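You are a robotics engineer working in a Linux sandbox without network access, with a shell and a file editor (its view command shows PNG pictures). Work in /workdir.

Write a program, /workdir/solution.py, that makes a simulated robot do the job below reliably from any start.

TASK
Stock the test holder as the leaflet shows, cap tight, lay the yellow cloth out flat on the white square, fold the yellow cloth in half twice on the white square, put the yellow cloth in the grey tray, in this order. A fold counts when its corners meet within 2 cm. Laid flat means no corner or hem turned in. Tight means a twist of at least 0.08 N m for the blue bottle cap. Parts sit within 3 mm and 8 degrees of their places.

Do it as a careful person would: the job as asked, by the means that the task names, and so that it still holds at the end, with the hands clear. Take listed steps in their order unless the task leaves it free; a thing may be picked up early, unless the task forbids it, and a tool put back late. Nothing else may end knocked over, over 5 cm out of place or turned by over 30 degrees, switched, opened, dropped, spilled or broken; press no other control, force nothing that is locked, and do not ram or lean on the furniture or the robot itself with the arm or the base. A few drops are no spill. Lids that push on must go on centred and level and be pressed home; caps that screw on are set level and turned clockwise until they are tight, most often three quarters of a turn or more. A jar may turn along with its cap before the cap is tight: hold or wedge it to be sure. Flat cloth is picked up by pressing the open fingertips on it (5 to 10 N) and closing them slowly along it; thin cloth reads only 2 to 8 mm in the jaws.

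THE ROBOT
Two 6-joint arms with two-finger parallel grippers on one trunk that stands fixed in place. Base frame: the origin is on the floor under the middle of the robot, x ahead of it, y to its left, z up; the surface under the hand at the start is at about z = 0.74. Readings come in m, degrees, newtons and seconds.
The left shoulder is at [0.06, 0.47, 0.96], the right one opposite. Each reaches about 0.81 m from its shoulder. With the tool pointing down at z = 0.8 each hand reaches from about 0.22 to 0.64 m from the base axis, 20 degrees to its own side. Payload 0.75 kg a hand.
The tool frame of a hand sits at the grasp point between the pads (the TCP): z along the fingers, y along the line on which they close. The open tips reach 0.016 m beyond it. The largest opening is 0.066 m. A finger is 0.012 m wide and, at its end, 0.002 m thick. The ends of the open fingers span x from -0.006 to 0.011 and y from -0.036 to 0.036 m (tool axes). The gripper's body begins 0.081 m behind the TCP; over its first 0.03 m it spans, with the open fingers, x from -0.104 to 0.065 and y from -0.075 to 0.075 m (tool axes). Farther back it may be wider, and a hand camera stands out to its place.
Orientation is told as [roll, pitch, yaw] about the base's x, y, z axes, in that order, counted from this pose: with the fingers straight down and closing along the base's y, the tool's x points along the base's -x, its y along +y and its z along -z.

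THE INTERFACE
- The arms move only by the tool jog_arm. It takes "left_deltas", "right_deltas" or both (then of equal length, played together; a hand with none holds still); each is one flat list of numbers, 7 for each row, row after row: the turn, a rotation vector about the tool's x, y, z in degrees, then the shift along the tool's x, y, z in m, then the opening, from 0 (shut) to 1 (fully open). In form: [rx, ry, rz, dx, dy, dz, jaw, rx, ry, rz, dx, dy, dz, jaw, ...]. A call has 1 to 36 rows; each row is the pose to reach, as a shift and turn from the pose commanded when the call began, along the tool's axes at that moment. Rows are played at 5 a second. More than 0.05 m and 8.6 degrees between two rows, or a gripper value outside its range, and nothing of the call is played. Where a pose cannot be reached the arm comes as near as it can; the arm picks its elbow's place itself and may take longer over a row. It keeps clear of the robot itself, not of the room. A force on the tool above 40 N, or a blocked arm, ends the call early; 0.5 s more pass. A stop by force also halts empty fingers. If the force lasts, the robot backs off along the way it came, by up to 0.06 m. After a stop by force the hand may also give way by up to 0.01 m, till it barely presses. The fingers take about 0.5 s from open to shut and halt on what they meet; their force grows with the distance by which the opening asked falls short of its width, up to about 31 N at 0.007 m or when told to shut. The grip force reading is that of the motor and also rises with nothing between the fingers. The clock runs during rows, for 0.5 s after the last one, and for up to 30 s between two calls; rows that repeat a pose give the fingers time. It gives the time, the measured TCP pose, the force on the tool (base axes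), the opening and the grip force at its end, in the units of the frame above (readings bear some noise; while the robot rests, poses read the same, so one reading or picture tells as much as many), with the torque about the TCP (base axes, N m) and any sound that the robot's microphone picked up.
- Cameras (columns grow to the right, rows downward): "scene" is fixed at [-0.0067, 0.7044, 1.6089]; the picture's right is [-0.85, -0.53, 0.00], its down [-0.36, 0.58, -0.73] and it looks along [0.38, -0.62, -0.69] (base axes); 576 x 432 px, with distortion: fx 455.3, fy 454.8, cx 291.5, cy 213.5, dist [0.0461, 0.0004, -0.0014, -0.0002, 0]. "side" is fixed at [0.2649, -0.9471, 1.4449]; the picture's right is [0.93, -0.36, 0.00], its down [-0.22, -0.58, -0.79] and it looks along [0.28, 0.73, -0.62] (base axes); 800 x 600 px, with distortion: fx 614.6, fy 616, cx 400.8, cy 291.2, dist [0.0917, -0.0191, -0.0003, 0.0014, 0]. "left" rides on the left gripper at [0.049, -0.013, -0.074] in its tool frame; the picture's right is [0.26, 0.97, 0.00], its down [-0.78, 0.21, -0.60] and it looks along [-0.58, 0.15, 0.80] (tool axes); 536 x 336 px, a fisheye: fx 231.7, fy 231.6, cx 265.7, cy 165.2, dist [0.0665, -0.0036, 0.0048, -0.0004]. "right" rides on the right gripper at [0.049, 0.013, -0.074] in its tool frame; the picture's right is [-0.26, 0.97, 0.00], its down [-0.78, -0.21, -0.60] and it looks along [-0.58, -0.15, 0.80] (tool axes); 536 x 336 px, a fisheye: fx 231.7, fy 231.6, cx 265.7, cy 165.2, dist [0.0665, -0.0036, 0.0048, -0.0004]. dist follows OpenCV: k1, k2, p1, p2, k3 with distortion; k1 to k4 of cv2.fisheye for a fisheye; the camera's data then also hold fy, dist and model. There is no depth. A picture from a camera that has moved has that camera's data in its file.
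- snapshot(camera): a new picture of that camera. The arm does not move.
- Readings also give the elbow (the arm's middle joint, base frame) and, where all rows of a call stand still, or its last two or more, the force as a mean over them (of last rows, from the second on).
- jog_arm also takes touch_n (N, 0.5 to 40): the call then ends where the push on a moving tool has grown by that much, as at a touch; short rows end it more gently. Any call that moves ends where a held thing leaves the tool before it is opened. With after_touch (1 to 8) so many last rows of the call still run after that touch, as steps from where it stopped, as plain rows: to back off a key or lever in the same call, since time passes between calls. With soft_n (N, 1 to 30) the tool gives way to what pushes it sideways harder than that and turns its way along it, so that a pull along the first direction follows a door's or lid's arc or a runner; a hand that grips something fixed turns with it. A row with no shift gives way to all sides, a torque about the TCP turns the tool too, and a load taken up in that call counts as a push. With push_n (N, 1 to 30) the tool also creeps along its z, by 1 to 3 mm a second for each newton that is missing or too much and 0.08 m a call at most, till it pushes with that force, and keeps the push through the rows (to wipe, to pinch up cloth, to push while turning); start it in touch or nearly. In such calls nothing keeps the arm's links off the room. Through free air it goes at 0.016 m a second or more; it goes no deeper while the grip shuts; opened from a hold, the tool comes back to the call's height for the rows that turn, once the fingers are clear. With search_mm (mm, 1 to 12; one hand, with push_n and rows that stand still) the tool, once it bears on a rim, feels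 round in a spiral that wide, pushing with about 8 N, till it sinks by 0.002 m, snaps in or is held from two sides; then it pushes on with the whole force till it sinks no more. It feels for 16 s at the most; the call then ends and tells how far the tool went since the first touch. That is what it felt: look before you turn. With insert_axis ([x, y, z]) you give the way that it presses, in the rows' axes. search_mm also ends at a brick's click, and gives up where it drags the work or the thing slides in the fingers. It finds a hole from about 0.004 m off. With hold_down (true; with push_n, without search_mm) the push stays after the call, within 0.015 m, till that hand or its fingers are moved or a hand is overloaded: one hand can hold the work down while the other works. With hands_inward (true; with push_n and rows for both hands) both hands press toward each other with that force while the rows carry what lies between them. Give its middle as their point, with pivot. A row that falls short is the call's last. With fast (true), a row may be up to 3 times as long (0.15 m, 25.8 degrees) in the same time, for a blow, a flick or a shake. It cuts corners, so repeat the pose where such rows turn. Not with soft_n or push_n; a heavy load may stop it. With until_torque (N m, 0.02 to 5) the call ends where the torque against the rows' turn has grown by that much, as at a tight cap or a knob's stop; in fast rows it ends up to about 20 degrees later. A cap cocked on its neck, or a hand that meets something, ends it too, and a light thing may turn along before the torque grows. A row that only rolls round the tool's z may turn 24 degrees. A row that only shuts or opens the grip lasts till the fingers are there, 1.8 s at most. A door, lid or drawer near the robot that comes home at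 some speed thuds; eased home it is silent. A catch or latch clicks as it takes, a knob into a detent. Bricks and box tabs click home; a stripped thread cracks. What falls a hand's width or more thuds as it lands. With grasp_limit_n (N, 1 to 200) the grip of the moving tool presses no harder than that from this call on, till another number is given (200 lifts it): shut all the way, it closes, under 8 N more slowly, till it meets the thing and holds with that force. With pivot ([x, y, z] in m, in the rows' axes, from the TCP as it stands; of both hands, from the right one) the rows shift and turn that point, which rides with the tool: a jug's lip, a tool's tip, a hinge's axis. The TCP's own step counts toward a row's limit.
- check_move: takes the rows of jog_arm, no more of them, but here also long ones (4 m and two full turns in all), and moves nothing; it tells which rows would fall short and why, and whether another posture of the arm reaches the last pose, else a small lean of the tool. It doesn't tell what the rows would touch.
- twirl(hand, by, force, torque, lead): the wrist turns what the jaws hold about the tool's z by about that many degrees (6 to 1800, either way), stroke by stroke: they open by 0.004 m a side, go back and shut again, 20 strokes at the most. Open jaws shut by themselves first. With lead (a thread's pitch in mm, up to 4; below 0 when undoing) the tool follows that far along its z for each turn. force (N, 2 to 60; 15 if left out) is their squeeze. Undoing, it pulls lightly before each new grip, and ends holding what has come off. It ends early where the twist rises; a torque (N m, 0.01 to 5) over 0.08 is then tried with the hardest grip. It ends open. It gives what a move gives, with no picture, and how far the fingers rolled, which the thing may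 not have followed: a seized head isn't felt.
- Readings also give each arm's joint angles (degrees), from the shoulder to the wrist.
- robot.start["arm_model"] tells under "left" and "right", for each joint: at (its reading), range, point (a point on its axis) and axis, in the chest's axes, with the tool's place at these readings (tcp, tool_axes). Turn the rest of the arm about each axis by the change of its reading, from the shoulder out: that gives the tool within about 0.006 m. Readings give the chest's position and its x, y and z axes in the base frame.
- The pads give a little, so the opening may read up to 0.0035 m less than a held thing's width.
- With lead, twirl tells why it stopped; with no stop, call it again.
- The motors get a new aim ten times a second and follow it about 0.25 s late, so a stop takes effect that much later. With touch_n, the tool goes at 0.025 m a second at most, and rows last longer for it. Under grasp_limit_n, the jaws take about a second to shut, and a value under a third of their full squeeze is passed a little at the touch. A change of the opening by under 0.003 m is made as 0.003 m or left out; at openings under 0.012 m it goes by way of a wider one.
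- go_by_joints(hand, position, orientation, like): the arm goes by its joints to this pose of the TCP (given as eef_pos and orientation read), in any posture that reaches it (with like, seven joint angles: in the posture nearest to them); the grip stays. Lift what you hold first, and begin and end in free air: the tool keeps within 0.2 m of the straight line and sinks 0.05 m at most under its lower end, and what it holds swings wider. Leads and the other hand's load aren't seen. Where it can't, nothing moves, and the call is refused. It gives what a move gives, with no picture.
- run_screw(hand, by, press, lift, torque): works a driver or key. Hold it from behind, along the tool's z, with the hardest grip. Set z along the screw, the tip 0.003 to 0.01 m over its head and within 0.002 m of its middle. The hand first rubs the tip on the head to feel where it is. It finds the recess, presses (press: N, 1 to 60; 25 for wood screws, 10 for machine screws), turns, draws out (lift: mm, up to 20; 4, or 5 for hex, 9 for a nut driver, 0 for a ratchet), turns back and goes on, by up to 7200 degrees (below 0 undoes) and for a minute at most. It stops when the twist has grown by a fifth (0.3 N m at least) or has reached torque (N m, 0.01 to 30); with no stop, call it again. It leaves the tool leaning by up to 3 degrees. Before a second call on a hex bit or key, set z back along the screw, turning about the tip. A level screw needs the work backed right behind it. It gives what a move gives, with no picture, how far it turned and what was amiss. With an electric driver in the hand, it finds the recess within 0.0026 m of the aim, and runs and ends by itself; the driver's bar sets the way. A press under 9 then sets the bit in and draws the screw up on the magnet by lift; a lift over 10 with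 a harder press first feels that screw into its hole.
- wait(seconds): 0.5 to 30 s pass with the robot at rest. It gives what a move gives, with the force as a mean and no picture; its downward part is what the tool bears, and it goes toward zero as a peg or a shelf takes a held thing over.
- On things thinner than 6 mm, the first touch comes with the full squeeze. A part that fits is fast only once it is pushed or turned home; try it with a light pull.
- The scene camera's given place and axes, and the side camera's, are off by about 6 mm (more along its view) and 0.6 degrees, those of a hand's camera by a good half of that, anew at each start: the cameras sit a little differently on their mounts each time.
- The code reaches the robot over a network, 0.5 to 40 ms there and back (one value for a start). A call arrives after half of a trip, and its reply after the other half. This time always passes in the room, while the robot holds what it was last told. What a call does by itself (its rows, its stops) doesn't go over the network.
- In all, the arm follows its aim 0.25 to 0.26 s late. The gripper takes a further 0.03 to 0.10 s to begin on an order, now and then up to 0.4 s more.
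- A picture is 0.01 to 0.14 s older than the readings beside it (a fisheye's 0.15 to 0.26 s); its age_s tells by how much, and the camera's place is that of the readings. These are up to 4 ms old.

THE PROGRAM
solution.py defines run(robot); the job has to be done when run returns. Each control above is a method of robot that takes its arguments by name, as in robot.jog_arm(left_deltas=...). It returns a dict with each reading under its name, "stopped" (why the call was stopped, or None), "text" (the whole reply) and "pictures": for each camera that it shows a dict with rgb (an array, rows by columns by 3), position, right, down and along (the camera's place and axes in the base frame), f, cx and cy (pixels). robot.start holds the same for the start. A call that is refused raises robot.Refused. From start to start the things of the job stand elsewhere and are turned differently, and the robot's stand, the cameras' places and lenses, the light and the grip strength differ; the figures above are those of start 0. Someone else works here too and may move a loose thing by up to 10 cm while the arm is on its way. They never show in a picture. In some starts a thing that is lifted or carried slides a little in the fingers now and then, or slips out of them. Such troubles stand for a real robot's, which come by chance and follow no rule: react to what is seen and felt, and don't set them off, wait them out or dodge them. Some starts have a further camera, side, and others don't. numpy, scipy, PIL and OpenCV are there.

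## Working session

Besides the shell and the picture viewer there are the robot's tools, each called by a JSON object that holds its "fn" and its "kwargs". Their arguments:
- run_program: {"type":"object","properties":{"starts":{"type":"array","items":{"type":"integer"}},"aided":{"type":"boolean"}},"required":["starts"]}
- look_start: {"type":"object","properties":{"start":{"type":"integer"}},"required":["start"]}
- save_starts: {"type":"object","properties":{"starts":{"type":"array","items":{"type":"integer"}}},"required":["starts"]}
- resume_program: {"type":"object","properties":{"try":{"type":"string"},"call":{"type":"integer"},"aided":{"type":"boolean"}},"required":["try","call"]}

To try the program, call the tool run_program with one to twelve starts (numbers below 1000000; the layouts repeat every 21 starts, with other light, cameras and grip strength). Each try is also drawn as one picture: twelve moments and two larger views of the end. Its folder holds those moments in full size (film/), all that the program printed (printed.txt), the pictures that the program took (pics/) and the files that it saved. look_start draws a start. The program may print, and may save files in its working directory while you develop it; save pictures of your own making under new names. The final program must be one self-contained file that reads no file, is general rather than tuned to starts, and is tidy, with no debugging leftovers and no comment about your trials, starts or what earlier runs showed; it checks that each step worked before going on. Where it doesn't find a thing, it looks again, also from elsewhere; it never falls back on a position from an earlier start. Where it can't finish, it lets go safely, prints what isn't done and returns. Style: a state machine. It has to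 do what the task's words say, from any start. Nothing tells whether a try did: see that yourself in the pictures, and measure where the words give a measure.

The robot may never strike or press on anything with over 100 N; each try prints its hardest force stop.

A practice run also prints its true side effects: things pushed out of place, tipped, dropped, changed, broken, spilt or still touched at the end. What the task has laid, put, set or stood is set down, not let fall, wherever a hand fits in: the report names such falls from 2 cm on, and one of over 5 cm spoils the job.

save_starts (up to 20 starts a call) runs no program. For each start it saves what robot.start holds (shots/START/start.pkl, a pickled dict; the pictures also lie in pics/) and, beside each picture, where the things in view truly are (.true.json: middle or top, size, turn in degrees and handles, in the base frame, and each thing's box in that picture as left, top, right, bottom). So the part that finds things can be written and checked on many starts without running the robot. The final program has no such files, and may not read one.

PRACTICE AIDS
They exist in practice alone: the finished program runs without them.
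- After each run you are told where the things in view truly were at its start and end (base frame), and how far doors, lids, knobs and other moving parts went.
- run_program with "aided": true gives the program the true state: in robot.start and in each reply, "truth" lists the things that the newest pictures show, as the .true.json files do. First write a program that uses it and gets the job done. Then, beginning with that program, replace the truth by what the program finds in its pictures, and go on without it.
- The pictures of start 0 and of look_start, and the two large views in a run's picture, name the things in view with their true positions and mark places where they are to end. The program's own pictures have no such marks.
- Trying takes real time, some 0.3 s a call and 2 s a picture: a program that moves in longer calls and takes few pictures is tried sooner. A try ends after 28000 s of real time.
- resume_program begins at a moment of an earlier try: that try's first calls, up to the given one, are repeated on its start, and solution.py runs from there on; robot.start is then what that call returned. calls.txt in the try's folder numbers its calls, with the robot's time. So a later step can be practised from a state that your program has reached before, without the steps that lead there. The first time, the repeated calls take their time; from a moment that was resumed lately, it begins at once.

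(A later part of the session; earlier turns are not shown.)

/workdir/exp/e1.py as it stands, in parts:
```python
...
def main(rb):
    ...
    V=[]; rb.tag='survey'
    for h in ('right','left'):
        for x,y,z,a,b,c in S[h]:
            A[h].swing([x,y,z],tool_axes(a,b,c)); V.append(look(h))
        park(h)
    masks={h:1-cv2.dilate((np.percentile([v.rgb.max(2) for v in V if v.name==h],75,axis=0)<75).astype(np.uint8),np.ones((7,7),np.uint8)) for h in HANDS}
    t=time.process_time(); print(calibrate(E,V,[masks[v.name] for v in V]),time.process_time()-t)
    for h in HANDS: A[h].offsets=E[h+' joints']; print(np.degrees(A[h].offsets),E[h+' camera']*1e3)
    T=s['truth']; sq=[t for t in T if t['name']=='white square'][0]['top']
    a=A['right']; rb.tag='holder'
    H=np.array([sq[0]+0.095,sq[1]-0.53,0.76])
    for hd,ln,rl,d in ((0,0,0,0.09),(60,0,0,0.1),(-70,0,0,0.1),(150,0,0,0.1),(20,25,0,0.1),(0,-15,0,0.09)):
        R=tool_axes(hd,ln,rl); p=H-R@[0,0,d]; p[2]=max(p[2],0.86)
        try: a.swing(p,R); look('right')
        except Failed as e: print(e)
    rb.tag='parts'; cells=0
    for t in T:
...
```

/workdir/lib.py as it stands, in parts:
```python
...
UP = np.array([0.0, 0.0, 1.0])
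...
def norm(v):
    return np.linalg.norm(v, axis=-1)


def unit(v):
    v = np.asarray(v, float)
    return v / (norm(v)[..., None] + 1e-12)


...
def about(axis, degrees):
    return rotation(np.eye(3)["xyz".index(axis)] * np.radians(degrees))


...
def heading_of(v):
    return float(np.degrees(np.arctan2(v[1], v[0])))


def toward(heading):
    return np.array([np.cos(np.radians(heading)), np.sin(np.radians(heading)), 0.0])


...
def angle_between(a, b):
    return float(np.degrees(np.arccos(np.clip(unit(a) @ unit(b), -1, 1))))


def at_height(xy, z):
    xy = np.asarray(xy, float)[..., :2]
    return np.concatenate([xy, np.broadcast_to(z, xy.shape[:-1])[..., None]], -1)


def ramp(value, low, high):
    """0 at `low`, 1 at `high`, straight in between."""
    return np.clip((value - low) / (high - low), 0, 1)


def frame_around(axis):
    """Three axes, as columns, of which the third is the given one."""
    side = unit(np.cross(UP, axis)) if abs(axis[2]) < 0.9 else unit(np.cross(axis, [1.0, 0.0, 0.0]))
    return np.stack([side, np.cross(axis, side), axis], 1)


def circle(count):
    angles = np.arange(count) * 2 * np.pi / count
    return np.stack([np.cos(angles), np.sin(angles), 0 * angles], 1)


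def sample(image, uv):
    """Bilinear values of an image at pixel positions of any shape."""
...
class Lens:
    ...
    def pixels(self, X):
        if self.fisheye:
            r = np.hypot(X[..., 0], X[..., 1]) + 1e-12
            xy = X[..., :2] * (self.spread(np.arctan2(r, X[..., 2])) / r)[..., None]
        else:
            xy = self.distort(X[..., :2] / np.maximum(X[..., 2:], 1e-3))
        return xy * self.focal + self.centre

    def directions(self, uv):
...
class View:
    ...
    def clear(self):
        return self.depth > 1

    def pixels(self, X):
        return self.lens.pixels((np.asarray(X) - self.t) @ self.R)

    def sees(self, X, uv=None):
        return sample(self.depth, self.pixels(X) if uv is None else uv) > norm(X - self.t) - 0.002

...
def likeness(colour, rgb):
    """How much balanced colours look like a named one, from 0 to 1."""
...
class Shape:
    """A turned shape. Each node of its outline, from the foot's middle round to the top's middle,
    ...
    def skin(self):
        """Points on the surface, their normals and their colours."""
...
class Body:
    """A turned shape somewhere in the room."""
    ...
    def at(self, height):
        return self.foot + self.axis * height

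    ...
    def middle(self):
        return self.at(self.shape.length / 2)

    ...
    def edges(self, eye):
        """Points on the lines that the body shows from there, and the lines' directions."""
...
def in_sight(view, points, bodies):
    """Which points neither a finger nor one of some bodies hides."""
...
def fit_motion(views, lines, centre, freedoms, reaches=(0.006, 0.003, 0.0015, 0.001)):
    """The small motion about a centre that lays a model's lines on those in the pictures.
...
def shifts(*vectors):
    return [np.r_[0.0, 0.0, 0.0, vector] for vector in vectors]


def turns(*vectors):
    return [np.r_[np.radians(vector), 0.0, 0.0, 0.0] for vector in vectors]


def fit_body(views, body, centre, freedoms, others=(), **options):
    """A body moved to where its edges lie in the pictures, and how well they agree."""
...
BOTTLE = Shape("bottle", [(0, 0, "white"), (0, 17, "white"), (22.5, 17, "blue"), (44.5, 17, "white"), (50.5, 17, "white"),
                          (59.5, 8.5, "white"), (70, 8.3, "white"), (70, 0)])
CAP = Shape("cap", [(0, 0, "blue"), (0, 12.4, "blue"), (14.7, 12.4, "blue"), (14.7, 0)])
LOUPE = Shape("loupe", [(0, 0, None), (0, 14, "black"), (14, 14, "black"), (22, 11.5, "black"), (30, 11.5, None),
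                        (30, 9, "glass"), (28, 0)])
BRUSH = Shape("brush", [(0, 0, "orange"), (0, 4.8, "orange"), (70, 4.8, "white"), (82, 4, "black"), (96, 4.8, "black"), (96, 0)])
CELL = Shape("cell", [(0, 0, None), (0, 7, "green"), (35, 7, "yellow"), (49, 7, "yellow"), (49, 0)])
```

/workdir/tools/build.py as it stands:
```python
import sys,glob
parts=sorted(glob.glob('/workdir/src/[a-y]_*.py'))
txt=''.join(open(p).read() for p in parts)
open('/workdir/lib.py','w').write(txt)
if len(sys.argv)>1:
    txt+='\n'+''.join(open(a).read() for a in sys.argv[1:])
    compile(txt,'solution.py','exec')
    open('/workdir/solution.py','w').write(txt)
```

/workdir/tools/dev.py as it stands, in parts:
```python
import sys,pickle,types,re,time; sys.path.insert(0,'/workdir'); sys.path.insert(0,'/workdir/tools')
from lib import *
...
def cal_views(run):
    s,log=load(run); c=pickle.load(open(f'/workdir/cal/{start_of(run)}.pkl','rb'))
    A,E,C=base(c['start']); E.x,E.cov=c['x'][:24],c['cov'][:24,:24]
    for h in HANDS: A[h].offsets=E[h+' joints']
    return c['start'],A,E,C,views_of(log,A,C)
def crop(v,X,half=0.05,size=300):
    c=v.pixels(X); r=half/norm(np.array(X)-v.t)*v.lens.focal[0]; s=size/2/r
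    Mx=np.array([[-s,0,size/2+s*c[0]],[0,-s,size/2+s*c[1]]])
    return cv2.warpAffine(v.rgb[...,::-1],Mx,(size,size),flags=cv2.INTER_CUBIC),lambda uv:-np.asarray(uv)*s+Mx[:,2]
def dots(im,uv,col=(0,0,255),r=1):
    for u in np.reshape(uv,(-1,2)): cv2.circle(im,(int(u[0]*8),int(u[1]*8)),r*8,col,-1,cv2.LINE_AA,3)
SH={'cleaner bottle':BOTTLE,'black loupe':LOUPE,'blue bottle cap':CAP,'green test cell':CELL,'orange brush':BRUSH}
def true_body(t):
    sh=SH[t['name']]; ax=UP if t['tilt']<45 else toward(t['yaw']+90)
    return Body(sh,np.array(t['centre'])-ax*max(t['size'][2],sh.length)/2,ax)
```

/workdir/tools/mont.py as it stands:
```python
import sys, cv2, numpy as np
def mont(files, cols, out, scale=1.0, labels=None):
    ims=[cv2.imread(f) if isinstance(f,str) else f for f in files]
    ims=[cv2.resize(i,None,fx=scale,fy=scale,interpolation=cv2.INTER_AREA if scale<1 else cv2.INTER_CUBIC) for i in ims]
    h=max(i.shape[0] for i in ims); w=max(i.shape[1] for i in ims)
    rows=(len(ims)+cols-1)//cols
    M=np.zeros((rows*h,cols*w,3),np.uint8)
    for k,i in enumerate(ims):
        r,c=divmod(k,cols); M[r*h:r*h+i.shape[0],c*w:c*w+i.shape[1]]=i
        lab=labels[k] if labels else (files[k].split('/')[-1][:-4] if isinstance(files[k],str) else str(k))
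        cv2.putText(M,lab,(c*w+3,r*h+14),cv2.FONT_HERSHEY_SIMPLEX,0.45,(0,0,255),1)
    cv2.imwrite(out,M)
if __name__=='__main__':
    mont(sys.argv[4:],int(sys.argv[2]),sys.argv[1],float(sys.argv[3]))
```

View /workdir/view/a.png

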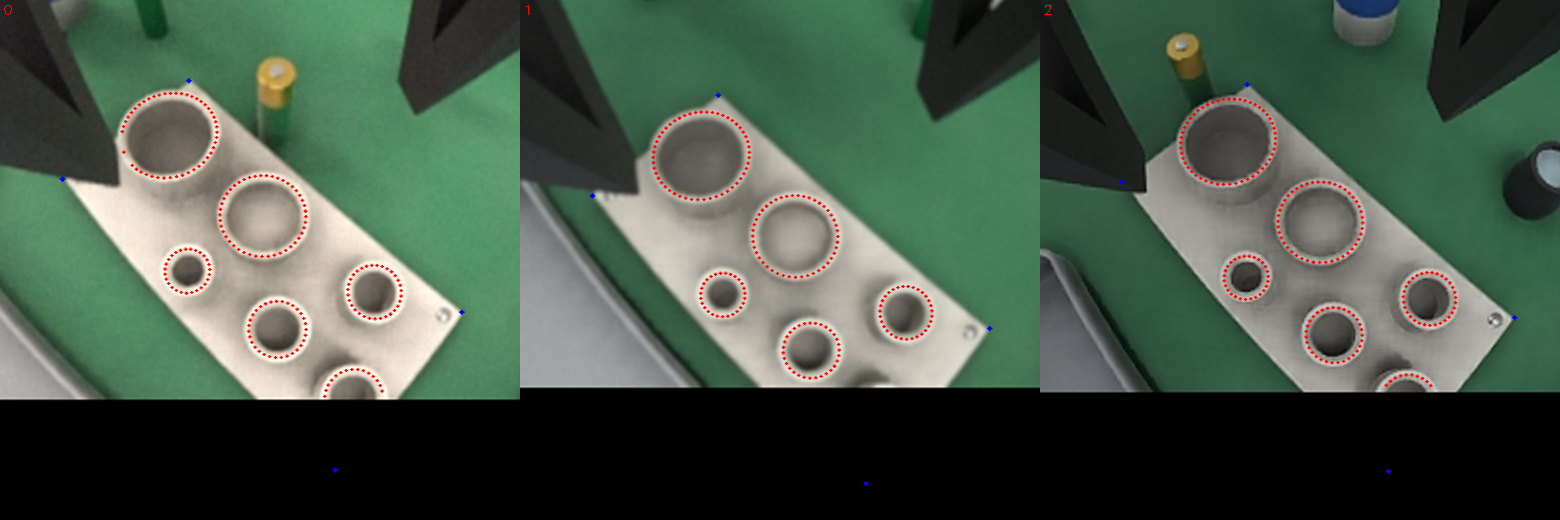

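```bash
cd /workdir && python3 - <<'E'
s=open('src/d_shapes.py').read()
a=s.index('LOUPE = '); b=s.index('BRUSH = ')
s=s[:a]+'''LOUPE = Shape("loupe", [(0, 0, None), (0, 13.8, "black"), (14, 13.8, "black"), (23, 11, "black"), (29.4, 11.2, None),
                        (29.4, 8.8, "glass"), (29.4, 0)])
'''+s[b:]
open('src/d_shapes.py','w').write(s)
E
cat > src/e_scene.py <<'E'


# ---------------------------------------------------------------- finding things on the bench

class Grid:
    """A patch of the bench, seen from above, in square cells."""

    def __init__(self, low, high, cell):
        self.low, self.cell = np.array(low[:2], float), cell
        self.xy = np.stack(np.meshgrid(*(np.arange(low[k], high[k], cell) for k in (0, 1))), -1)
        self.shape = self.xy.shape[:2]

    def read(self, values, X):
        return sample(values.astype(np.float32), (np.asarray(X)[..., :2] - self.low) / self.cell)

    def look(self, view, z):
        """Which cells, raised to a height, a view sees, and their colours."""
        X = at_height(self.xy, z).astype(np.float32)
        uv = view.pixels(X)
        seen = view.sees(X, uv)
        return seen, view.colours(uv[seen])

    def vote(self, views, z, *colours):
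        """For each colour, the share of the views that show it at each cell; near views count more."""
        total, weights = np.zeros((len(colours),) + self.shape, np.float32), np.zeros(self.shape, np.float32)
        for view in views:
            seen, rgb = self.look(view, z)
            weight = np.minimum(0.3 / norm(at_height(self.xy[seen], z) - view.t), 1.0) ** 3
            weights[seen] += weight
            for layer, colour in zip(total, colours):
                layer[seen] += weight * likeness(colour, rgb)
        return total / (weights + 0.15)

    def peaks(self, values, least, apart, most):
        tops = (values >= least) & (values == ndimage.maximum_filter(values, int(apart / self.cell) * 2 + 1))
        cells = np.argwhere(tops)[np.argsort(-values[tops])[:most]]
        return [tuple(cell) for cell in cells]

    def match(self, values, pattern, reach, yaws, most):
        """Places and yaws, best first, at which a pattern (a function of its own x and y) suits a map."""
        steps = np.arange(-int(reach / self.cell), int(reach / self.cell) + 1) * self.cell
        around = at_height(np.stack(np.meshgrid(steps, steps), -1), 0.0)
        scores = []
        for yaw in yaws:
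            own = around @ about("z", yaw)
            kernel = pattern(np.abs(own[..., 0]), np.abs(own[..., 1])).astype(np.float32)
            kernel /= np.where(kernel > 0, (kernel > 0).sum(), (kernel < 0).sum())
            scores.append(cv2.filter2D(values, -1, kernel, borderType=cv2.BORDER_CONSTANT))
        return [(self.xy[cell], yaws[np.argmax([score[cell] for score in scores])])
                for cell in self.peaks(np.max(scores, 0), 0.25, 0.02, most)]


BENCH_GRID = Grid([0.24, -0.78], [0.80, 0.52], 0.003)


def nearest_views(views, point, count=7):
    return sorted((view for view in views if view.sees(point)), key=lambda view: norm(view.t - point))[:count]


class Fixture:
    """A flat thing on the bench: its origin at the bench's height, and its axes."""

    def __init__(self, origin, axes):
        self.origin, self.axes = np.array(origin, float), axes

    def moved(self, p, R):
        return type(self)(p + R @ self.origin, R @ self.axes)

    def place(self, own):
        return self.origin + np.asarray(own) @ self.axes.T

    def own(self, X):
        return (X - self.origin) @ self.axes

    def border(self, half_x, half_y, z):
        """Points along the sides of a rectangle round the origin, and the sides' directions."""
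        corners = np.array([[-half_x, -half_y, z], [half_x, -half_y, z], [half_x, half_y, z], [-half_x, half_y, z]])
        sides, share = np.roll(corners, -1, 0) - corners, np.linspace(0.08, 0.92, 16)
        points = corners[:, None] + sides[:, None] * share[:, None]
        return self.place(points.reshape(-1, 3)), np.repeat(unit(sides), len(share), 0) @ self.axes.T

    def fit(self, views, freedoms, others=(), **options):
        p, R, met = fit_motion(views, lambda view, p, R: self.moved(p, R).lines(view, others), self.origin, freedoms, **options)
        return self.moved(p, R), met

    @classmethod
    def find(cls, views, whiteness, z, grid=BENCH_GRID):
        """The best fitting one in some views, or None."""
        freedoms = shifts(*np.diag([0.01, 0.01, 0.005])) + turns(UP * 5)
        found = [cls(at_height(xy, z), about("z", yaw + flip)).fit(nearest_views(views, at_height(xy, z)), freedoms,
                                                                    reaches=(0.01, 0.007, 0.004, 0.002, 0.001))
                 for xy, yaw in grid.match(whiteness, cls.pattern, cls.REACH, cls.YAWS, 3) for flip in cls.FLIPS]
        best, met = max(found, key=lambda pair: pair[1], default=(None, 0.0))
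        return best if met > 0.4 else None


class Square(Fixture):
    """The white square of tape."""

    HALF, TAPE = 0.155, 0.01
    REACH, YAWS, FLIPS = 0.24, range(-45, 45, 5), [0]

    @classmethod
    def pattern(cls, x, y):
        off = np.abs(np.maximum(x, y) - cls.HALF)
        return (off < 0.005) * 1.0 - ((off > 0.015) & (off < 0.025))

    def lines(self, view, others):
        points, tangents = self.border(self.HALF, self.HALF, 0.0)
        seen = view.sees(points)
        return [(points[seen], tangents[seen], self.TAPE)]


class Tray(Fixture):
    """The grey tray."""

    HALF, WALL, HEIGHT, FLOOR = 0.0875, 0.004, 0.022, 0.003
    REACH, YAWS, FLIPS = 0.15, range(-45, 45, 5), [0]

    @classmethod
    def pattern(cls, x, y):
        out = np.maximum(x, y) - cls.HALF
        return (out < 0) * 1.0 - ((out > 0.003) & (out < 0.015))

    def lines(self, view, others):
        points, tangents = self.border(self.HALF - self.WALL / 2, self.HALF - self.WALL / 2, self.HEIGHT)
        seen = view.sees(points)
        return [(points[seen], tangents[seen], self.WALL)]

    def distance(self, X):
        x, y, z = np.moveaxis(self.own(X), -1, 0)
        off = np.abs(np.maximum(np.abs(x), np.abs(y)) - self.HALF + self.WALL / 2) - self.WALL / 2
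        return np.maximum(off, z - self.HEIGHT)


class Holder(Fixture):
    """The test holder: a plate with a socket for each part (x, y, the rim's middle radius and height, in mm)."""

    HALF_X, HALF_Y, PLATE, WALL = 0.038, 0.08, 0.006, 0.003
    REACH, YAWS, FLIPS = 0.11, range(-90, 90, 6), [0, 180]
    SOCKETS = [(BOTTLE, 6.7, 52.0, 19.5, 28), (LOUPE, 12.4, 3.8, 16.5, 18), (BRUSH, -23.8, 4.2, 7.5, 34),
               (CELL, -16.0, -29.9, 9.5, 26), (CELL, 15.9, -46.2, 9.5, 26), (CELL, -16.1, -63.9, 9.5, 26)]
    TUBES = [Shape("socket", [(0, 0, None), (0, r + 1.5, None), (h, r + 1.5, None), (h, 0)]) for *_, r, h in SOCKETS]

    @classmethod
    def pattern(cls, x, y):
        out = np.maximum(x - cls.HALF_X, y - cls.HALF_Y)
        return (out < 0) * 1.0 - ((out > 0.004) & (out < 0.016))

    @property
    def tubes(self):
        return [Body(tube, self.place([x / 1000, y / 1000, 0.0])) for tube, (_, x, y, _, _) in zip(self.TUBES, self.SOCKETS)]

    def seat(self, number):
        """The part of a socket as it sits there."""
        return Body(self.SOCKETS[number][0], self.tubes[number].at(self.PLATE))

    def lines(self, view, others):
        tubes, groups = self.tubes, []
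        for tube in tubes:
            ring = circle(int(12 + 2000 * tube.shape.radius))
            points = tube.at(tube.shape.length) + ring * (tube.shape.radius - self.WALL / 2)
            seen = in_sight(view, points, [other for other in tubes if other is not tube] + list(others))
            groups.append((points[seen], np.cross(UP, ring[seen])))
        return [(np.vstack([g[0] for g in groups]), np.vstack([g[1] for g in groups]), self.WALL)]

    def distance(self, X):
        x, y, z = np.moveaxis(self.own(X), -1, 0)
        return np.maximum.reduce([np.abs(x) - self.HALF_X, np.abs(y) - self.HALF_Y, z - self.PLATE])


def resting(shape, xy, z, axis):
    """A part that stands or lies on a surface, with its middle over a point."""
    lift = shape.length / 2 if abs(axis[2]) > 0.5 else shape.radius
    return Body(shape, at_height(xy, z + lift) - np.asarray(axis) * shape.length / 2, axis)


def colour_fit(views, bodies, floor=None, hiders=()):
    """For several poses of one shape: how well the pictures show its colours there and, given the height
    of the bench, bare bench round it."""
    points, normals, colours = bodies[0].shape.skin()
    frames, feet = np.array([frame_around(body.axis) for body in bodies]), np.array([body.foot for body in bodies])
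    points, normals = points @ frames.swapaxes(1, 2) + feet[:, None], normals @ frames.swapaxes(1, 2)
    if floor is not None:
        ends = np.array([[body.at(0.0), body.at(body.shape.length)] for body in bodies])
        ring = circle(12)
        end = ends[np.arange(len(ends))[:, None], np.argmax(ring @ ends.swapaxes(1, 2), 2)]
        points = np.hstack([points, at_height(end + ring * (bodies[0].shape.radius + 0.007), floor)])
        normals = np.hstack([normals, np.broadcast_to(ring * 0.9 + UP * 0.1, (len(bodies), 12, 3))])
        colours = np.r_[colours, ["bench"] * 12]
    names = sorted(set(colours))
    agree, weights = np.zeros((2, len(names), len(bodies)))
    for view in views:
        uv = view.pixels(points)
        seen = in_sight(view, points.reshape(-1, 3), hiders).reshape(uv.shape[:2]) if hiders else view.sees(points, uv)
        weight = seen * ramp(np.sum(normals * unit(view.t - points), -1), 0.15, 0.8)
        rgb = view.colours(uv)
        for k, name in enumerate(names):
            mine = colours == name
            agree[k] += np.sum(weight[:, mine] * likeness(name, rgb[:, mine]), 1)
            weights[k] += np.sum(weight[:, mine], 1)
    shares = (agree + 0.3) / (weights + 0.5)
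    return np.exp(np.log(0.05 + 0.95 * shares).mean(0))


def settle(views, body, others=(), wide=0.004):
    """A resting part fitted to the pictures, and how well its edges agree."""
    freedoms = shifts(*np.diag([wide, wide, 0.0015 if len(views) > 2 else 0.0002])) + turns(UP * 6)
    return fit_body(views, body, body.middle, freedoms, others)


def find_parts(views, bench, grid=BENCH_GRID):
    """All loose parts in some views, standing either way up or lying."""
    keys = {BOTTLE: ("blue", (0.032, 0.02)), CAP: ("blue", (0.012,)), LOUPE: ("black", (0.012,)),
            BRUSH: ("orange", (0.006,)), CELL: ("yellow", (0.045, 0.008))}
    axes = [UP, -UP] + [toward(heading) for heading in range(0, 360, 15)]
    nudges = 0.004 * np.array(list(itertools.product((-1, 0, 1), (-1, 0, 1), [0])))
    found = []
    for shape, (colour, heights) in keys.items():
        marked = np.mean(shape.skin()[0][shape.skin()[2] == colour, 2]) - shape.length / 2
        for height in heights:
            share = grid.vote(views, bench + height, colour)[0]
            blob = cv2.GaussianBlur(share, None, 0.6 * shape.radius / grid.cell)
            blob -= cv2.GaussianBlur(share, None, 2.5 * shape.radius / grid.cell)
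            for cell in grid.peaks(blob, 0.12, 0.012, 12):
                near = nearest_views(views, at_height(grid.xy[cell], bench + height), 6)
                poses = [resting(shape, at_height(grid.xy[cell], 0.0) - axis * marked + nudge, bench, axis)
                         for axis in axes for nudge in nudges]
                scores = colour_fit(near, poses, bench)
                best = poses[np.argmax(scores)]
                if len(near) < 2 or scores.max() < 0.35:
                    continue
                slides = [Body(shape, best.foot + at_height(best.axis, 0.0) * s, about("z", turn) @ best.axis)
                          for s in np.linspace(-0.3, 0.3, 13) * shape.length for turn in (-6, 0, 6)]
                body, met = settle(near, slides[np.argmax(colour_fit(near, slides, bench))])
                found.append((met * colour_fit(near, [body], bench)[0], body))
    parts = []
    for score, body in sorted(found, key=lambda pair: -pair[0]):
        alike = sum(part.shape is body.shape for part in parts)
        if score > 0.25 and alike < (3 if body.shape is CELL else 1) and all(part.distance(body.middle) > 0.002 for part in parts):
            parts.append(body)
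    return parts
E
python3 tools/build.py
cat > /tmp/v.py <<'E'
import sys; sys.path.insert(0,'/workdir/tools')
from dev import *
import lib
ims=[]
for st in (21,3,26,7,31,37):
    s,A,E,M,V=cal_views(f'006_start{st}'); V=[v for v in V if v.tag=='survey']
    t0=time.time(); [v.depth for v in V]; t1=time.time()
    w=BENCH_GRID.vote(V,0.74,'white')[0]; w2=BENCH_GRID.vote(V,0.752,'white')[0]
    T={t['name']:t for t in s['truth'] if 'top' in t}; sq=np.array(T['white square']['top'])
    for cls,m,ref in ((Square,w,sq),(Tray,w2,np.array(T['grey tray']['top'])-[0,0,.003]),(Holder,w2,sq+[.087,-.538,0])):
        f=cls.find(V,m,0.74); print(st,cls.__name__,f and ((f.origin-ref)*1e3,round(heading_of(f.axes[:,0]),1),f.fit(nearest_views(V,f.origin),shifts(UP*.001),reaches=[.001])[1].round(2)),T['grey tray']['yaw']+90 if cls is Tray else '')
    t2=time.time(); P=find_parts(V,f.origin[2]); t3=time.time()
    TB=[true_body(t) for t in s['truth'] if t['name'] in SH]
    for b in P:
        t=min(TB,key=lambda t:norm(t.middle-b.middle)); W=nearest_views(V,b.middle,6)
        print('   ',b.shape.name,t.shape.name,(b.middle-t.middle)*1e3,round(angle_between(b.axis,t.axis)),settle(W,b)[1].round(2),colour_fit(W,[b],f.origin[2]))
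    print(len(P),t1-t0,t2-t1,t3-t2)
    ims.append((w2*255).astype(np.uint8)[::-1,:,None].repeat(3,2))
mont(ims,6,'view/a.png')
E
python3 /tmp/v.py
```

```text
21 Square (array([-4.8 ,  4.  , -3.04]), 0.5, np.float64(0.54)) 
21 Tray (array([-2.47,  3.56,  3.19]), 9.1, np.float64(0.75)) 9.0
21 Holder (array([1.  , 7.75, 3.35]), 1.0, np.float64(0.93)) 
    cell cell [-2.04  5.02  4.11] 0 0.92 [0.92]
    bottle bottle [-3.33  5.21  4.8 ] 0 0.87 [0.95]
    cell cell [-2.76  5.45  3.32] 0 0.87 [0.92]
    loupe loupe [-4.6   4.36  2.84] 0 0.71 [0.89]
    cap cell [ -74.94 -128.99   -9.82] 90 0.51 [0.92]
    cell cell [-2.6   5.52  4.07] 0 0.77 [0.43]
6 0.4847075939178467 1.9676589965820312 5.326015949249268
3 Square (array([-2.07,  0.82, -5.46]), -0.5, np.float64(0.45)) 
3 Tray (array([-2.52, -3.22, -2.15]), 1.0, np.float64(0.77)) 1.0
3 Holder (array([-0.06, -0.47, -2.9 ]), 0.1, np.float64(0.94)) 
    cell cell [-2.17 -3.66 -3.66] 0 0.89 [0.96]
    cap cap [-1.55 -3.5  -2.18] 0 0.86 [0.98]
    cell cell [-2.08 -3.63 -2.63] 0 0.89 [0.94]
    cell cell [-1.33 -2.41 -2.29] 0 0.89 [0.85]
    loupe loupe [-1.06 -2.7  -1.92] 0 0.75 [0.89]
    bottle bottle [-102.68  340.41  -20.39] 90 0.45 [0.65]
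6 0.5334270000457764 1.8999450206756592 5.378029823303223
26 Square (array([ 2.01,  0.27, -4.87]), -0.1, np.float64(0.52)) 
26 Tray (array([ 2.93, -0.05, -0.68]), -3.2, np.float64(0.66)) -3.0
26 Holder (array([ 4.83,  2.03, -0.58]), 0.3, np.float64(0.97)) 
    cap cap [ 2.64 -1.14  0.06] 0 0.92 [0.99]
    bottle bottle [ 2.11 -0.9   1.46] 0 0.91 [0.99]
    cell cell [ 3.11 -1.15 -0.29] 0 0.95 [0.93]
    cell cell [ 2.32 -1.36 -0.42] 0 0.93 [0.95]
    loupe loupe [ 2.31 -1.45  0.62] 0 0.85 [0.89]
    cell cell [ 2.11 -1.11 -0.1 ] 0 0.86 [0.87]
6 0.4966750144958496 1.8873610496520996 5.52430534362793
7 Square (array([-2.  ,  2.34, -3.  ]), 0.4, np.float64(0.51)) 
7 Tray (array([ 0.55, -0.44, -0.23]), -0.2, np.float64(0.75)) 0.0
7 Holder (array([2.81, 3.27, 0.34]), 0.5, np.float64(0.97)) 
    cell cell [0.4  0.47 0.52] 0 0.89 [0.97]
    cell cell [-0.15 -0.35  1.25] 0 0.92 [0.92]
    cell cell [-0.06  0.15  0.73] 0 0.93 [0.9]
    loupe loupe [-0.26  0.7   1.54] 0 0.83 [0.86]
    cap cap [-2.47 -0.92  4.26] 90 0.68 [0.96]
    bottle cap [-82.22 311.75  29.15] 0 0.51 [0.55]
6 0.4934194087982178 1.7603023052215576 5.3792564868927
31 Square (array([ 5.18,  1.92, -4.1 ]), 0.8, np.float64(0.52)) 
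31 Tray (array([4.25, 0.82, 0.7 ]), -0.0, np.float64(0.66)) 0.0
31 Holder (array([6.65, 3.87, 1.75]), 0.4, np.float64(0.96)) 
    bottle bottle [4.67 1.28 3.15] 0 0.87 [0.98]
    cell cell [4.85 1.45 0.63] 0 0.9 [0.86]
    cell cell [4.51 0.97 1.24] 0 0.85 [0.85]
    cell cell [3.99 1.42 0.4 ] 0 0.87 [0.75]
    loupe loupe [4.75 1.17 2.15] 0 0.75 [0.87]
    cap cap [4.09 1.09 3.65] 90 0.5 [0.93]
6 0.48688650131225586 1.8095958232879639 5.720198392868042
37 Square (array([ 7.89, -1.36, -3.44]), -0.5, np.float64(0.51)) 
37 Tray (array([ 1.93, -2.04,  1.91]), 3.6, np.float64(0.67)) 4.0
37 Holder (array([ 4.79, -1.2 ,  1.85]), -0.2, np.float64(0.93)) 
    cell cell [ 2.31 -5.91  2.34] 0 0.91 [0.96]
    cell cell [ 4.3  -5.78  2.27] 0 0.88 [0.9]
    cell cell [ 3.52 -4.67  1.97] 0 0.88 [0.9]
    loupe loupe [ 6.24 -4.2   2.97] 0 0.76 [0.9]
    bottle bottle [ 7.01 -4.95  3.47] 0 0.86 [0.76]
    cap cap [ 4.06 -5.43  3.54] 90 0.57 [0.96]
    brush brush [ 4.68 -3.67  2.36] 1 0.65 [0.53]
7 0.4789881706237793 1.8312270641326904 5.646336078643799
```

```bash
cd /workdir && python3 - <<'E'
s=open('src/e_scene.py').read()
a=s.index("def find_parts")
s=s[:a]+'''def best_pose(views, shape, xy, colour, bench):
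    """The resting pose of a part that best explains a spot of one of its colours, and a score for it."""
    points, _, colours = shape.skin()
    marked = points[colours == colour, 2].mean() - shape.length / 2
    nudges = 0.004 * np.array(list(itertools.product((-1, 0, 1), (-1, 0, 1), [0])))
    results = [(0.0, None)]
    for axes in ([UP], [-UP], circle(24)):
        poses = [resting(shape, at_height(xy, 0.0) - axis * marked + nudge, bench, axis) for axis in axes for nudge in nudges]
        scores = colour_fit(views, poses, bench)
        if scores.max() > 0.3:
            best = poses[np.argmax(scores)]
            if len(axes) > 1:
                poses = [resting(shape, best.middle + best.axis * slide + nudge / 2, bench, about("z", turn) @ best.axis)
                         for slide in np.linspace(-0.3, 0.3, 11) * shape.length for turn in (-6, 0, 6) for nudge in nudges[1::2]]
                best = poses[np.argmax(colour_fit(views, poses, bench))]
            body, met = settle(views, best)
            results.append((met * colour_fit(views, [body], bench)[0], body))
    return max(results, key=lambda pair: pair[0])


def find_parts(views, bench, grid=BENCH_GRID):
    """All loose parts in some views, standing either way up or lying."""
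    keys = {BOTTLE: ("blue", (0.033, 0.02)), CAP: ("blue", (0.012,)), LOUPE: ("black", (0.012,)),
            BRUSH: ("orange", (0.006,)), CELL: ("yellow", (0.045, 0.008))}
    found = []
    for shape, (colour, heights) in keys.items():
        for height in heights:
            share = grid.vote(views, bench + height, colour)[0]
            size = shape.radius / grid.cell
            blob = cv2.GaussianBlur(share, None, 0.5 * size) - 1.4 * cv2.GaussianBlur(share, None, 3 * size)
            for cell in grid.peaks(blob, 0.1, 0.015, 8):
                near = nearest_views(views, at_height(grid.xy[cell], bench + height), 6)
                if len(near) >= 2:
                    found.append(best_pose(near, shape, grid.xy[cell], colour, bench))
    parts = []
    for score, body in sorted(found, key=lambda pair: -pair[0]):
        if score > 0.3 and sum(part.shape is body.shape for part in parts) < (3 if body.shape is CELL else 1):
            if all(part.distance(body.middle) > 0.002 for part in parts):
                parts.append(body)
    return parts
'''
s=s.replace("HALF, TAPE = 0.155, 0.01","HALF, TAPE = 0.15, 0.01")
open('src/e_scene.py','w').write(s)
E
python3 tools/build.py
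cat > /tmp/v.py <<'E'
import sys; sys.path.insert(0,'/workdir/tools')
from dev import *
import lib
bp=lib.best_pose; LOG=[]
def spy(*a):
    r=bp(*a); LOG.append(r); return r
lib.best_pose=spy
S={}
for st in (21,3,26,7,31,37):
    s,A,E,M,V=cal_views(f'006_start{st}'); VV=V; V=[v for v in V if v.tag=='survey']
    w=BENCH_GRID.vote(V,0.74,'white')[0]; w2=BENCH_GRID.vote(V,0.752,'white')[0]
    T={t['name']:t for t in s['truth'] if 'top' in t}; sq=np.array(T['white square']['top'])
    for cls,m,ref in ((Square,w,sq),(Holder,w2,sq+[.087,-.538,0])):
        f=cls.find(V,m,0.74); print(st,cls.__name__,f and ((f.origin-ref)*1e3,round(heading_of(f.axes[:,0]),1),f.fit(nearest_views(V,f.origin),shifts(UP*.001),reaches=[.001])[1].round(2)),end=' ')
    LOG.clear(); t2=time.time(); P=find_parts(V,f.origin[2]); t3=time.time()
    TB=[true_body(t) for t in s['truth'] if t['name'] in SH]
    print(len(P),round(t3-t2,1)); o=[]
    for sc,b in sorted(LOG,key=lambda r:-r[0]):
        if sc<0.15: break
        t=min(TB,key=lambda t:norm(t.middle-b.middle)); good=norm(t.middle-b.middle)<.01 and t.shape is b.shape and angle_between(b.axis,t.axis)<5
        o.append(f"{b.shape.name}{'' if good else '!'}{'*' if b in P else ''} {sc:.2f}")
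    print('   ',', '.join(o))
    for t in TB:
        W=nearest_views(VV,t.middle,6); b=min([b for b in P if b.shape is t.shape] or [t],key=lambda b:norm(b.middle-t.middle)); b=settle(W,b if norm(b.middle-t.middle)<.01 else t)[0]
        pts,nrm,col=t.shape.skin(); F=frame_around(b.axis); X=pts@F.T+b.foot
        for v in W:
            k=v.sees(X)&(np.sum(nrm@F.T*unit(v.t-X),1)>.4); c=np.log(v.colours(v.pixels(X))+8)
            for n in set(col): S.setdefault((t.shape.name,n),[]).append(np.c_[c[:,0]-c[:,1],c[:,2]-c[:,1],c[:,1]-np.log(136),likeness(n,np.exp(c)-8)][k&(col==n)])
for k,v in S.items(): v=np.vstack(v); print(k,len(v),np.percentile(v[:,:3],[10,50,90],axis=0).T.ravel(),v[:,3].mean().round(2))
E
python3 /tmp/v.py
```

```text
21 Square (array([-4.53,  4.37,  3.91]), 0.5, np.float64(0.81)) 21 Holder (array([1.  , 7.75, 3.35]), 1.0, np.float64(0.93)) 6 6.8
    cell* 0.85, bottle* 0.83, cell* 0.79, bottle 0.68, cap!* 0.65, loupe* 0.63, cap! 0.49, cap! 0.45, cap! 0.35, cell* 0.34, cap! 0.30, cap! 0.29, cap! 0.28, cap! 0.28, loupe! 0.23, brush! 0.22, bottle! 0.21, loupe! 0.21, bottle! 0.20, bottle! 0.20, bottle! 0.20, bottle! 0.20, bottle! 0.19, bottle! 0.18, bottle! 0.17, bottle! 0.17, bottle! 0.17, bottle! 0.16, brush! 0.15
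3 Square (array([-0.22, -0.88,  0.04]), -0.3, np.float64(0.86)) 3 Holder (array([-0.06, -0.47, -2.9 ]), 0.1, np.float64(0.94)) 6 7.2
    cell* 0.85, cap* 0.85, cell* 0.83, cell* 0.76, loupe* 0.66, bottle* 0.55, cap! 0.47, cap! 0.41, loupe! 0.38, cap! 0.31, cap! 0.30, cap! 0.29, loupe! 0.27, cap! 0.26, bottle! 0.26, bottle! 0.25, bottle! 0.23, loupe! 0.22, cap! 0.22, bottle! 0.20, loupe! 0.20, cell! 0.19, bottle! 0.19, bottle! 0.18, bottle! 0.18, bottle! 0.17, bottle! 0.17, bottle! 0.17, cell! 0.16, bottle! 0.16, bottle! 0.15
26 Square (array([2.48, 0.38, 1.32]), -0.3, np.float64(0.66)) 26 Holder (array([ 4.83,  2.03, -0.58]), 0.3, np.float64(0.97)) 6 7.6
    cap* 0.91, bottle* 0.90, cell* 0.89, cell* 0.87, loupe* 0.76, cell* 0.75, cap! 0.47, bottle! 0.45, loupe! 0.39, cap! 0.39, cap! 0.37, cap! 0.31, loupe! 0.30, cap! 0.28, cap! 0.28, cap! 0.27, loupe! 0.25, bottle! 0.23, bottle! 0.23, bottle! 0.22, bottle! 0.22, bottle! 0.22, bottle! 0.21, bottle! 0.21, brush! 0.20, bottle! 0.19, loupe! 0.19, brush! 0.19, bottle! 0.18, bottle! 0.17, loupe! 0.17, bottle! 0.17
7 Square (array([-1.45, -1.16,  3.52]), 0.2, np.float64(0.94)) 7 Holder (array([2.81, 3.27, 0.34]), 0.5, np.float64(0.97)) 6 7.3
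    cap* 0.90, cell* 0.87, cell* 0.87, bottle* 0.83, cell* 0.83, bottle 0.81, loupe* 0.70, loupe! 0.47, cap! 0.46, cap! 0.41, cap! 0.40, loupe! 0.36, cap! 0.35, loupe! 0.34, loupe! 0.32, bottle! 0.29, bottle! 0.27, bottle! 0.26, cap! 0.25, bottle! 0.23, loupe! 0.23, cap! 0.21, loupe! 0.19, bottle! 0.17, bottle! 0.15
31 Square (array([4.45, 0.76, 1.52]), -0.0, np.float64(0.9)) 31 Holder (array([6.65, 3.87, 1.75]), 0.4, np.float64(0.96)) 6 7.4
    bottle* 0.85, cell* 0.77, cap!* 0.75, cell* 0.73, cell* 0.69, loupe* 0.65, bottle 0.65, cap! 0.40, loupe! 0.38, cap! 0.37, cap! 0.33, cap! 0.30, loupe! 0.29, cap! 0.27, loupe! 0.27, cap! 0.24, bottle! 0.24, bottle! 0.24, loupe! 0.20, bottle! 0.20, loupe! 0.19, bottle! 0.18, bottle! 0.17, cell! 0.16, bottle! 0.15, cap! 0.15
37 Square (array([ 8.09, -3.14,  2.81]), -0.6, np.float64(0.89)) 37 Holder (array([ 4.79, -1.2 ,  1.85]), -0.2, np.float64(0.93)) 7 7.2
    cell* 0.87, cap* 0.83, cell* 0.80, cell* 0.79, cell 0.79, loupe* 0.70, bottle* 0.66, loupe! 0.39, cap! 0.38, brush* 0.34, cap! 0.33, cap! 0.32, loupe! 0.28, cap! 0.26, bottle! 0.26, bottle! 0.26, cap! 0.25, bottle! 0.23, cap! 0.23, cap! 0.22, loupe! 0.21, loupe! 0.20, bottle! 0.19, bottle! 0.18, bottle! 0.17, loupe! 0.17, bottle! 0.17, bottle! 0.16, bottle! 0.16, bottle! 0.16, bottle! 0.16, cell! 0.15, loupe! 0.15
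('bottle', np.str_('white')) 785 [-0.08 -0.02  0.02 -0.09 -0.04 -0.01 -0.11  0.44  0.6 ] 1.0
('bottle', np.str_('blue')) 119 [-0.63 -0.56 -0.49  0.43  0.5   0.56 -0.88 -0.68 -0.55] 1.0
('loupe', np.str_('black')) 264 [-0.37 -0.16 -0.09 -0.23 -0.09 -0.04 -1.45 -1.17 -0.96] 0.84
('loupe', np.str_('glass')) 276 [-0.14 -0.11 -0.09  0.01  0.02  0.03  0.05  0.24  0.36] 1.0
('brush', np.str_('black')) 305 [-0.37 -0.13  0.01 -0.25 -0.11 -0.02 -1.39 -0.9  -0.57] 0.63
('brush', np.str_('white')) 190 [-0.32 -0.03  0.05 -0.23 -0.07 -0.01 -0.4   0.03  0.36] 0.91
('brush', np.str_('orange')) 548 [ 0.04  0.57  0.7  -0.77 -0.57 -0.35 -0.45 -0.17 -0.  ] 0.8
('cell', np.str_('yellow')) 1098 [-0.31  0.09  0.17 -0.93 -0.57 -0.2  -0.47 -0.    0.33] 0.85
('cell', np.str_('green')) 554 [-1.31 -1.15 -0.77 -0.61 -0.56 -0.47 -0.87 -0.6  -0.38] 0.94
('cap', np.str_('blue')) 626 [-0.78 -0.53 -0.4   0.39  0.5   0.54 -0.84 -0.18 -0.1 ] 0.97
```

```bash
cd /workdir && cat > /tmp/v.py <<'E'
import sys; sys.path.insert(0,'/workdir/tools')
from dev import *
import lib
bp=lib.best_pose; LOG=[]
def spy(*a):
    r=bp(*a); LOG.append(r+(a[0],)); return r
lib.best_pose=spy
ims=[];L=[]
for st,z in ((21,.7435),(31,.7417),(3,.737)):
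    s,A,E,M,V=cal_views(f'006_start{st}'); VV=V; V=[v for v in V if v.tag=='survey']
    LOG.clear(); P=find_parts(V,z)
    LOG.sort(key=lambda r:-r[0])
    for sh,n in ((BRUSH,1),(CAP,2),(LOUPE,2)):
        for sc,b,W in [r for r in LOG if r[1] and r[1].shape is sh][:n][sh is LOUPE:]:
            for v in W[:2]:
                im,f=crop(v,b.middle,0.06,200); Pp,T=b.edges(v.t); dots(im,f(v.pixels(Pp[in_sight(v,Pp,[b])]))); ims.append(im); L.append(f'{sh.name} {sc:.2f} {len(W)} {b.middle[0]:.2f} {b.middle[1]:.2f}')
mont(ims,8,'view/a.png',labels=L)
E
python3 /tmp/v.py
```

```text
(no output)
```

View /workdir/view/a.png

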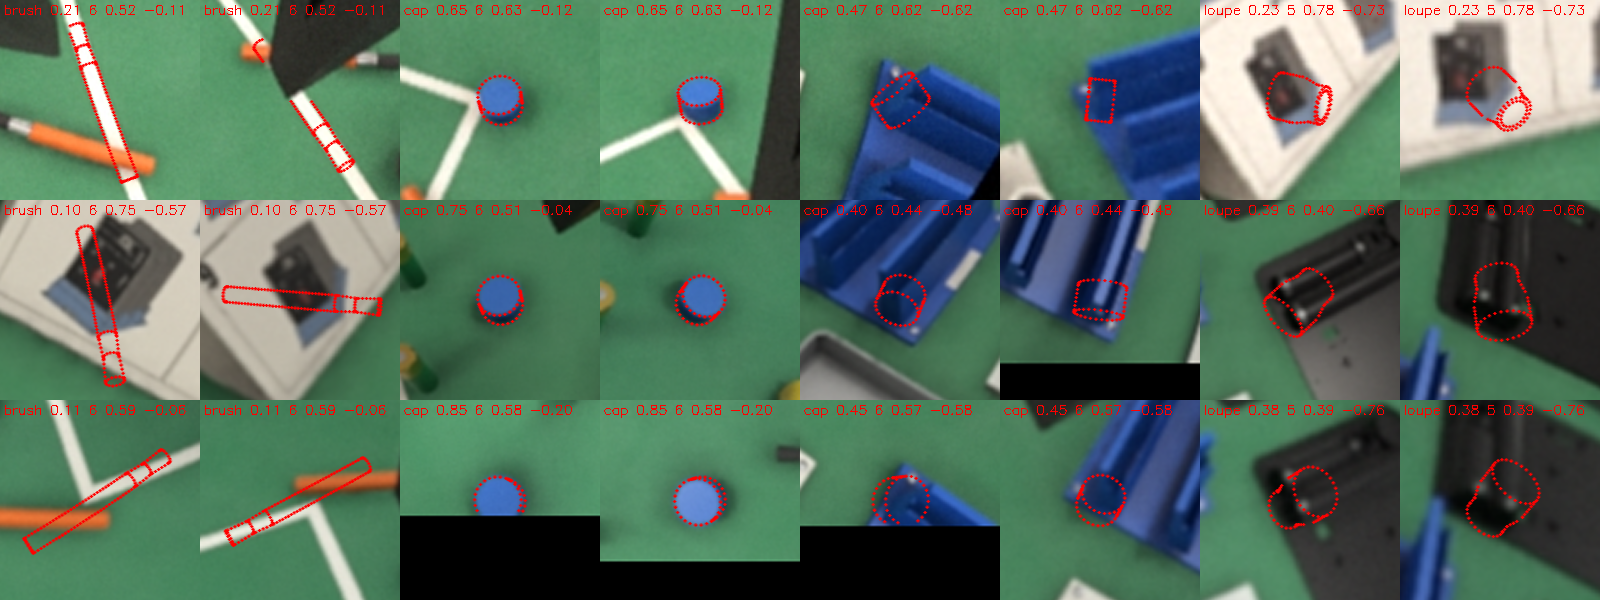

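```bash
cd /workdir && python3 - <<'E'
s=open('src/e_scene.py').read()
a=s.index("def best_pose")
s=s[:a]+'''def best_pose(views, shape, xy, colour, bench):
    """The resting pose of a part that best explains a spot of one of its colours, and a score for it."""
    points, _, colours = shape.skin()
    marks = points[colours == colour, 2] - shape.length / 2
    nudges = 0.004 * np.array(list(itertools.product((-1, 0, 1), (-1, 0, 1), [0])))
    results = [(0.0, None)]
    for axes in ([UP], [-UP], circle(24)):
        poses = [resting(shape, at_height(xy, 0.0) - axis * mark + nudge, bench, axis) for axis in axes
                 for mark in np.linspace(marks.min(), marks.max(), 3) for nudge in (nudges[4:5] if len(axes) > 1 else nudges)]
        scores = colour_fit(views, poses, bench)
        if scores.max() > 0.3:
            best = poses[np.argmax(scores)]
            if len(axes) > 1:
                poses = [resting(shape, best.middle + best.axis * slide + nudge * 0.6, bench, about("z", turn) @ best.axis)
                         for slide in np.linspace(-0.25, 0.25, 9) * shape.length for turn in (-6, 0, 6) for nudge in nudges[::2]]
                best = poses[np.argmax(colour_fit(views, poses, bench))]
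            clearest = sorted(views, key=lambda view: -colour_fit([view], [best], bench)[0])[:4]
            body, met = settle(clearest, best)
            results.append((met * colour_fit(clearest, [body], bench)[0], body))
    return max(results, key=lambda pair: pair[0])


def find_parts(views, bench, grid=BENCH_GRID):
    """All loose parts in some views, standing either way up or lying."""
    keys = {BOTTLE: ("blue", (0.033, 0.02)), CAP: ("blue", (0.012,)), LOUPE: ("black", (0.012,)),
            BRUSH: ("orange", (0.006,)), CELL: ("yellow", (0.045, 0.008))}
    found = []
    for shape, (colour, heights) in keys.items():
        for height in heights:
            share = grid.vote(views, bench + height, colour)[0]
            patches = ndimage.label(share > 0.4)[0]
            if colour != "yellow":
                large = (patches > 0) & (np.bincount(patches.ravel())[patches] * grid.cell ** 2 > 0.004)
                share[ndimage.binary_dilation(large, iterations=2)] = 0
            size = shape.radius / grid.cell
            blob = cv2.GaussianBlur(share, None, 0.5 * size) - 1.4 * cv2.GaussianBlur(share, None, 3 * size)
            for cell in grid.peaks(blob, 0.1, 0.015, 8):
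                near = nearest_views(views, at_height(grid.xy[cell], bench + height), 6)
                if len(near) >= 2:
                    found.append(best_pose(near, shape, grid.xy[cell], colour, bench))
    parts = []
    for score, body in sorted(found, key=lambda pair: -pair[0]):
        if score > 0.35 and sum(part.shape is body.shape for part in parts) < (3 if body.shape is CELL else 1):
            if all(part.distance(body.middle) > 0.002 for part in parts):
                parts.append(body)
    return parts


def skyline(views, bench, grid=BENCH_GRID):
    """How high things may stand in each cell: no view sees bare bench through them."""
    heights, solid = np.zeros(grid.shape), np.ones(grid.shape, bool)
    for height in np.r_[0.004:0.06:0.008, 0.06:0.16:0.016]:
        X = at_height(grid.xy[solid], bench + height)
        through, seen = np.zeros((2, len(X)))
        for view in views:
            uv = view.pixels(X)
            sees = view.sees(X, uv)
            seen += sees
            through += sees * likeness("bench", view.colours(uv))
        solid[solid] = (through < 0.9) & (seen >= 2)
        heights[solid] = height + 0.004
    return heights
'''
open('src/e_scene.py','w').write(s)
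s=open('src/d_shapes.py').read()
s=s.replace('CAP = Shape("cap", [(0, 0, "blue"), (0, 12.4','CAP = Shape("cap", [(0, 0, None), (0, 9.5, "blue"), (0, 12.4')
open('src/d_shapes.py','w').write(s)
E
python3 tools/build.py
cat > /tmp/v.py <<'E'
import sys; sys.path.insert(0,'/workdir/tools')
from dev import *
import lib
bp=lib.best_pose; LOG=[]
def spy(*a):
    r=bp(*a); LOG.append(r); return r
lib.best_pose=spy
ims=[]
for st,z in ((21,.7435),(3,.737),(26,.7395),(7,.7405),(31,.7417),(37,.742)):
    s,A,E,M,V=cal_views(f'006_start{st}'); VV=V; V=[v for v in V if v.tag=='survey']
    LOG.clear(); t2=time.time(); P=find_parts(V,z); t3=time.time(); H=skyline(V,z)
    TB=[true_body(t) for t in s['truth'] if t['name'] in SH]
    print(st,len(P),round(t3-t2,1),round(time.time()-t3,1)); o=[]
    for sc,b in sorted(LOG,key=lambda r:-r[0]):
        if sc<0.25: break
        t=min(TB,key=lambda t:norm(t.middle-b.middle)); good=norm(t.middle-b.middle)<.01 and t.shape is b.shape and angle_between(b.axis,t.axis)<5
        o.append(f"{b.shape.name}{'' if good else '!'}{'*' if b in P else ''} {sc:.2f}")
    print('   ',', '.join(o))
    ims.append(cv2.applyColorMap((H/0.16*255).astype(np.uint8)[::-1],cv2.COLORMAP_TURBO))
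mont(ims,6,'view/a.png',1.3)
E
python3 /tmp/v.py
```

```text
21 7 5.5 0.7
    cell* 0.89, cell* 0.88, bottle* 0.87, cap* 0.78, brush* 0.67, brush 0.67, loupe* 0.62, bottle 0.62, cell* 0.41, cap! 0.36, loupe! 0.31, loupe! 0.28
3 7 5.5 0.7
    cell* 0.89, cap* 0.86, cell* 0.86, cell* 0.84, loupe* 0.68, brush* 0.65, brush 0.63, bottle* 0.56, bottle! 0.39, cap! 0.38, loupe! 0.30, bottle! 0.27
26 7 5.9 0.6
    cell* 0.93, bottle* 0.92, cap* 0.91, cell* 0.87, cell* 0.83, loupe* 0.77, brush* 0.73, brush 0.73, bottle! 0.55, cap! 0.44, loupe! 0.44, loupe! 0.42, loupe! 0.41, loupe! 0.27
7 7 5.7 0.6
    cell* 0.91, bottle* 0.89, cap* 0.88, cell* 0.88, bottle 0.84, cell* 0.84, loupe* 0.73, brush* 0.72, brush 0.69, loupe! 0.45, loupe! 0.41, cap! 0.37, cap! 0.36, loupe! 0.34, bottle! 0.30, bottle! 0.28
31 7 5.8 0.7
    bottle* 0.87, cell* 0.87, cell* 0.80, cell* 0.80, cap* 0.77, loupe* 0.67, bottle! 0.62, brush* 0.58, brush 0.56, cap! 0.45, loupe! 0.32, cap! 0.29, bottle! 0.25
37 7 5.5 0.7
    cell* 0.90, cap* 0.89, cell* 0.83, cell* 0.82, cell 0.80, bottle* 0.72, loupe* 0.69, brush* 0.40, brush 0.40, loupe! 0.38, cap! 0.34, bottle! 0.31
```

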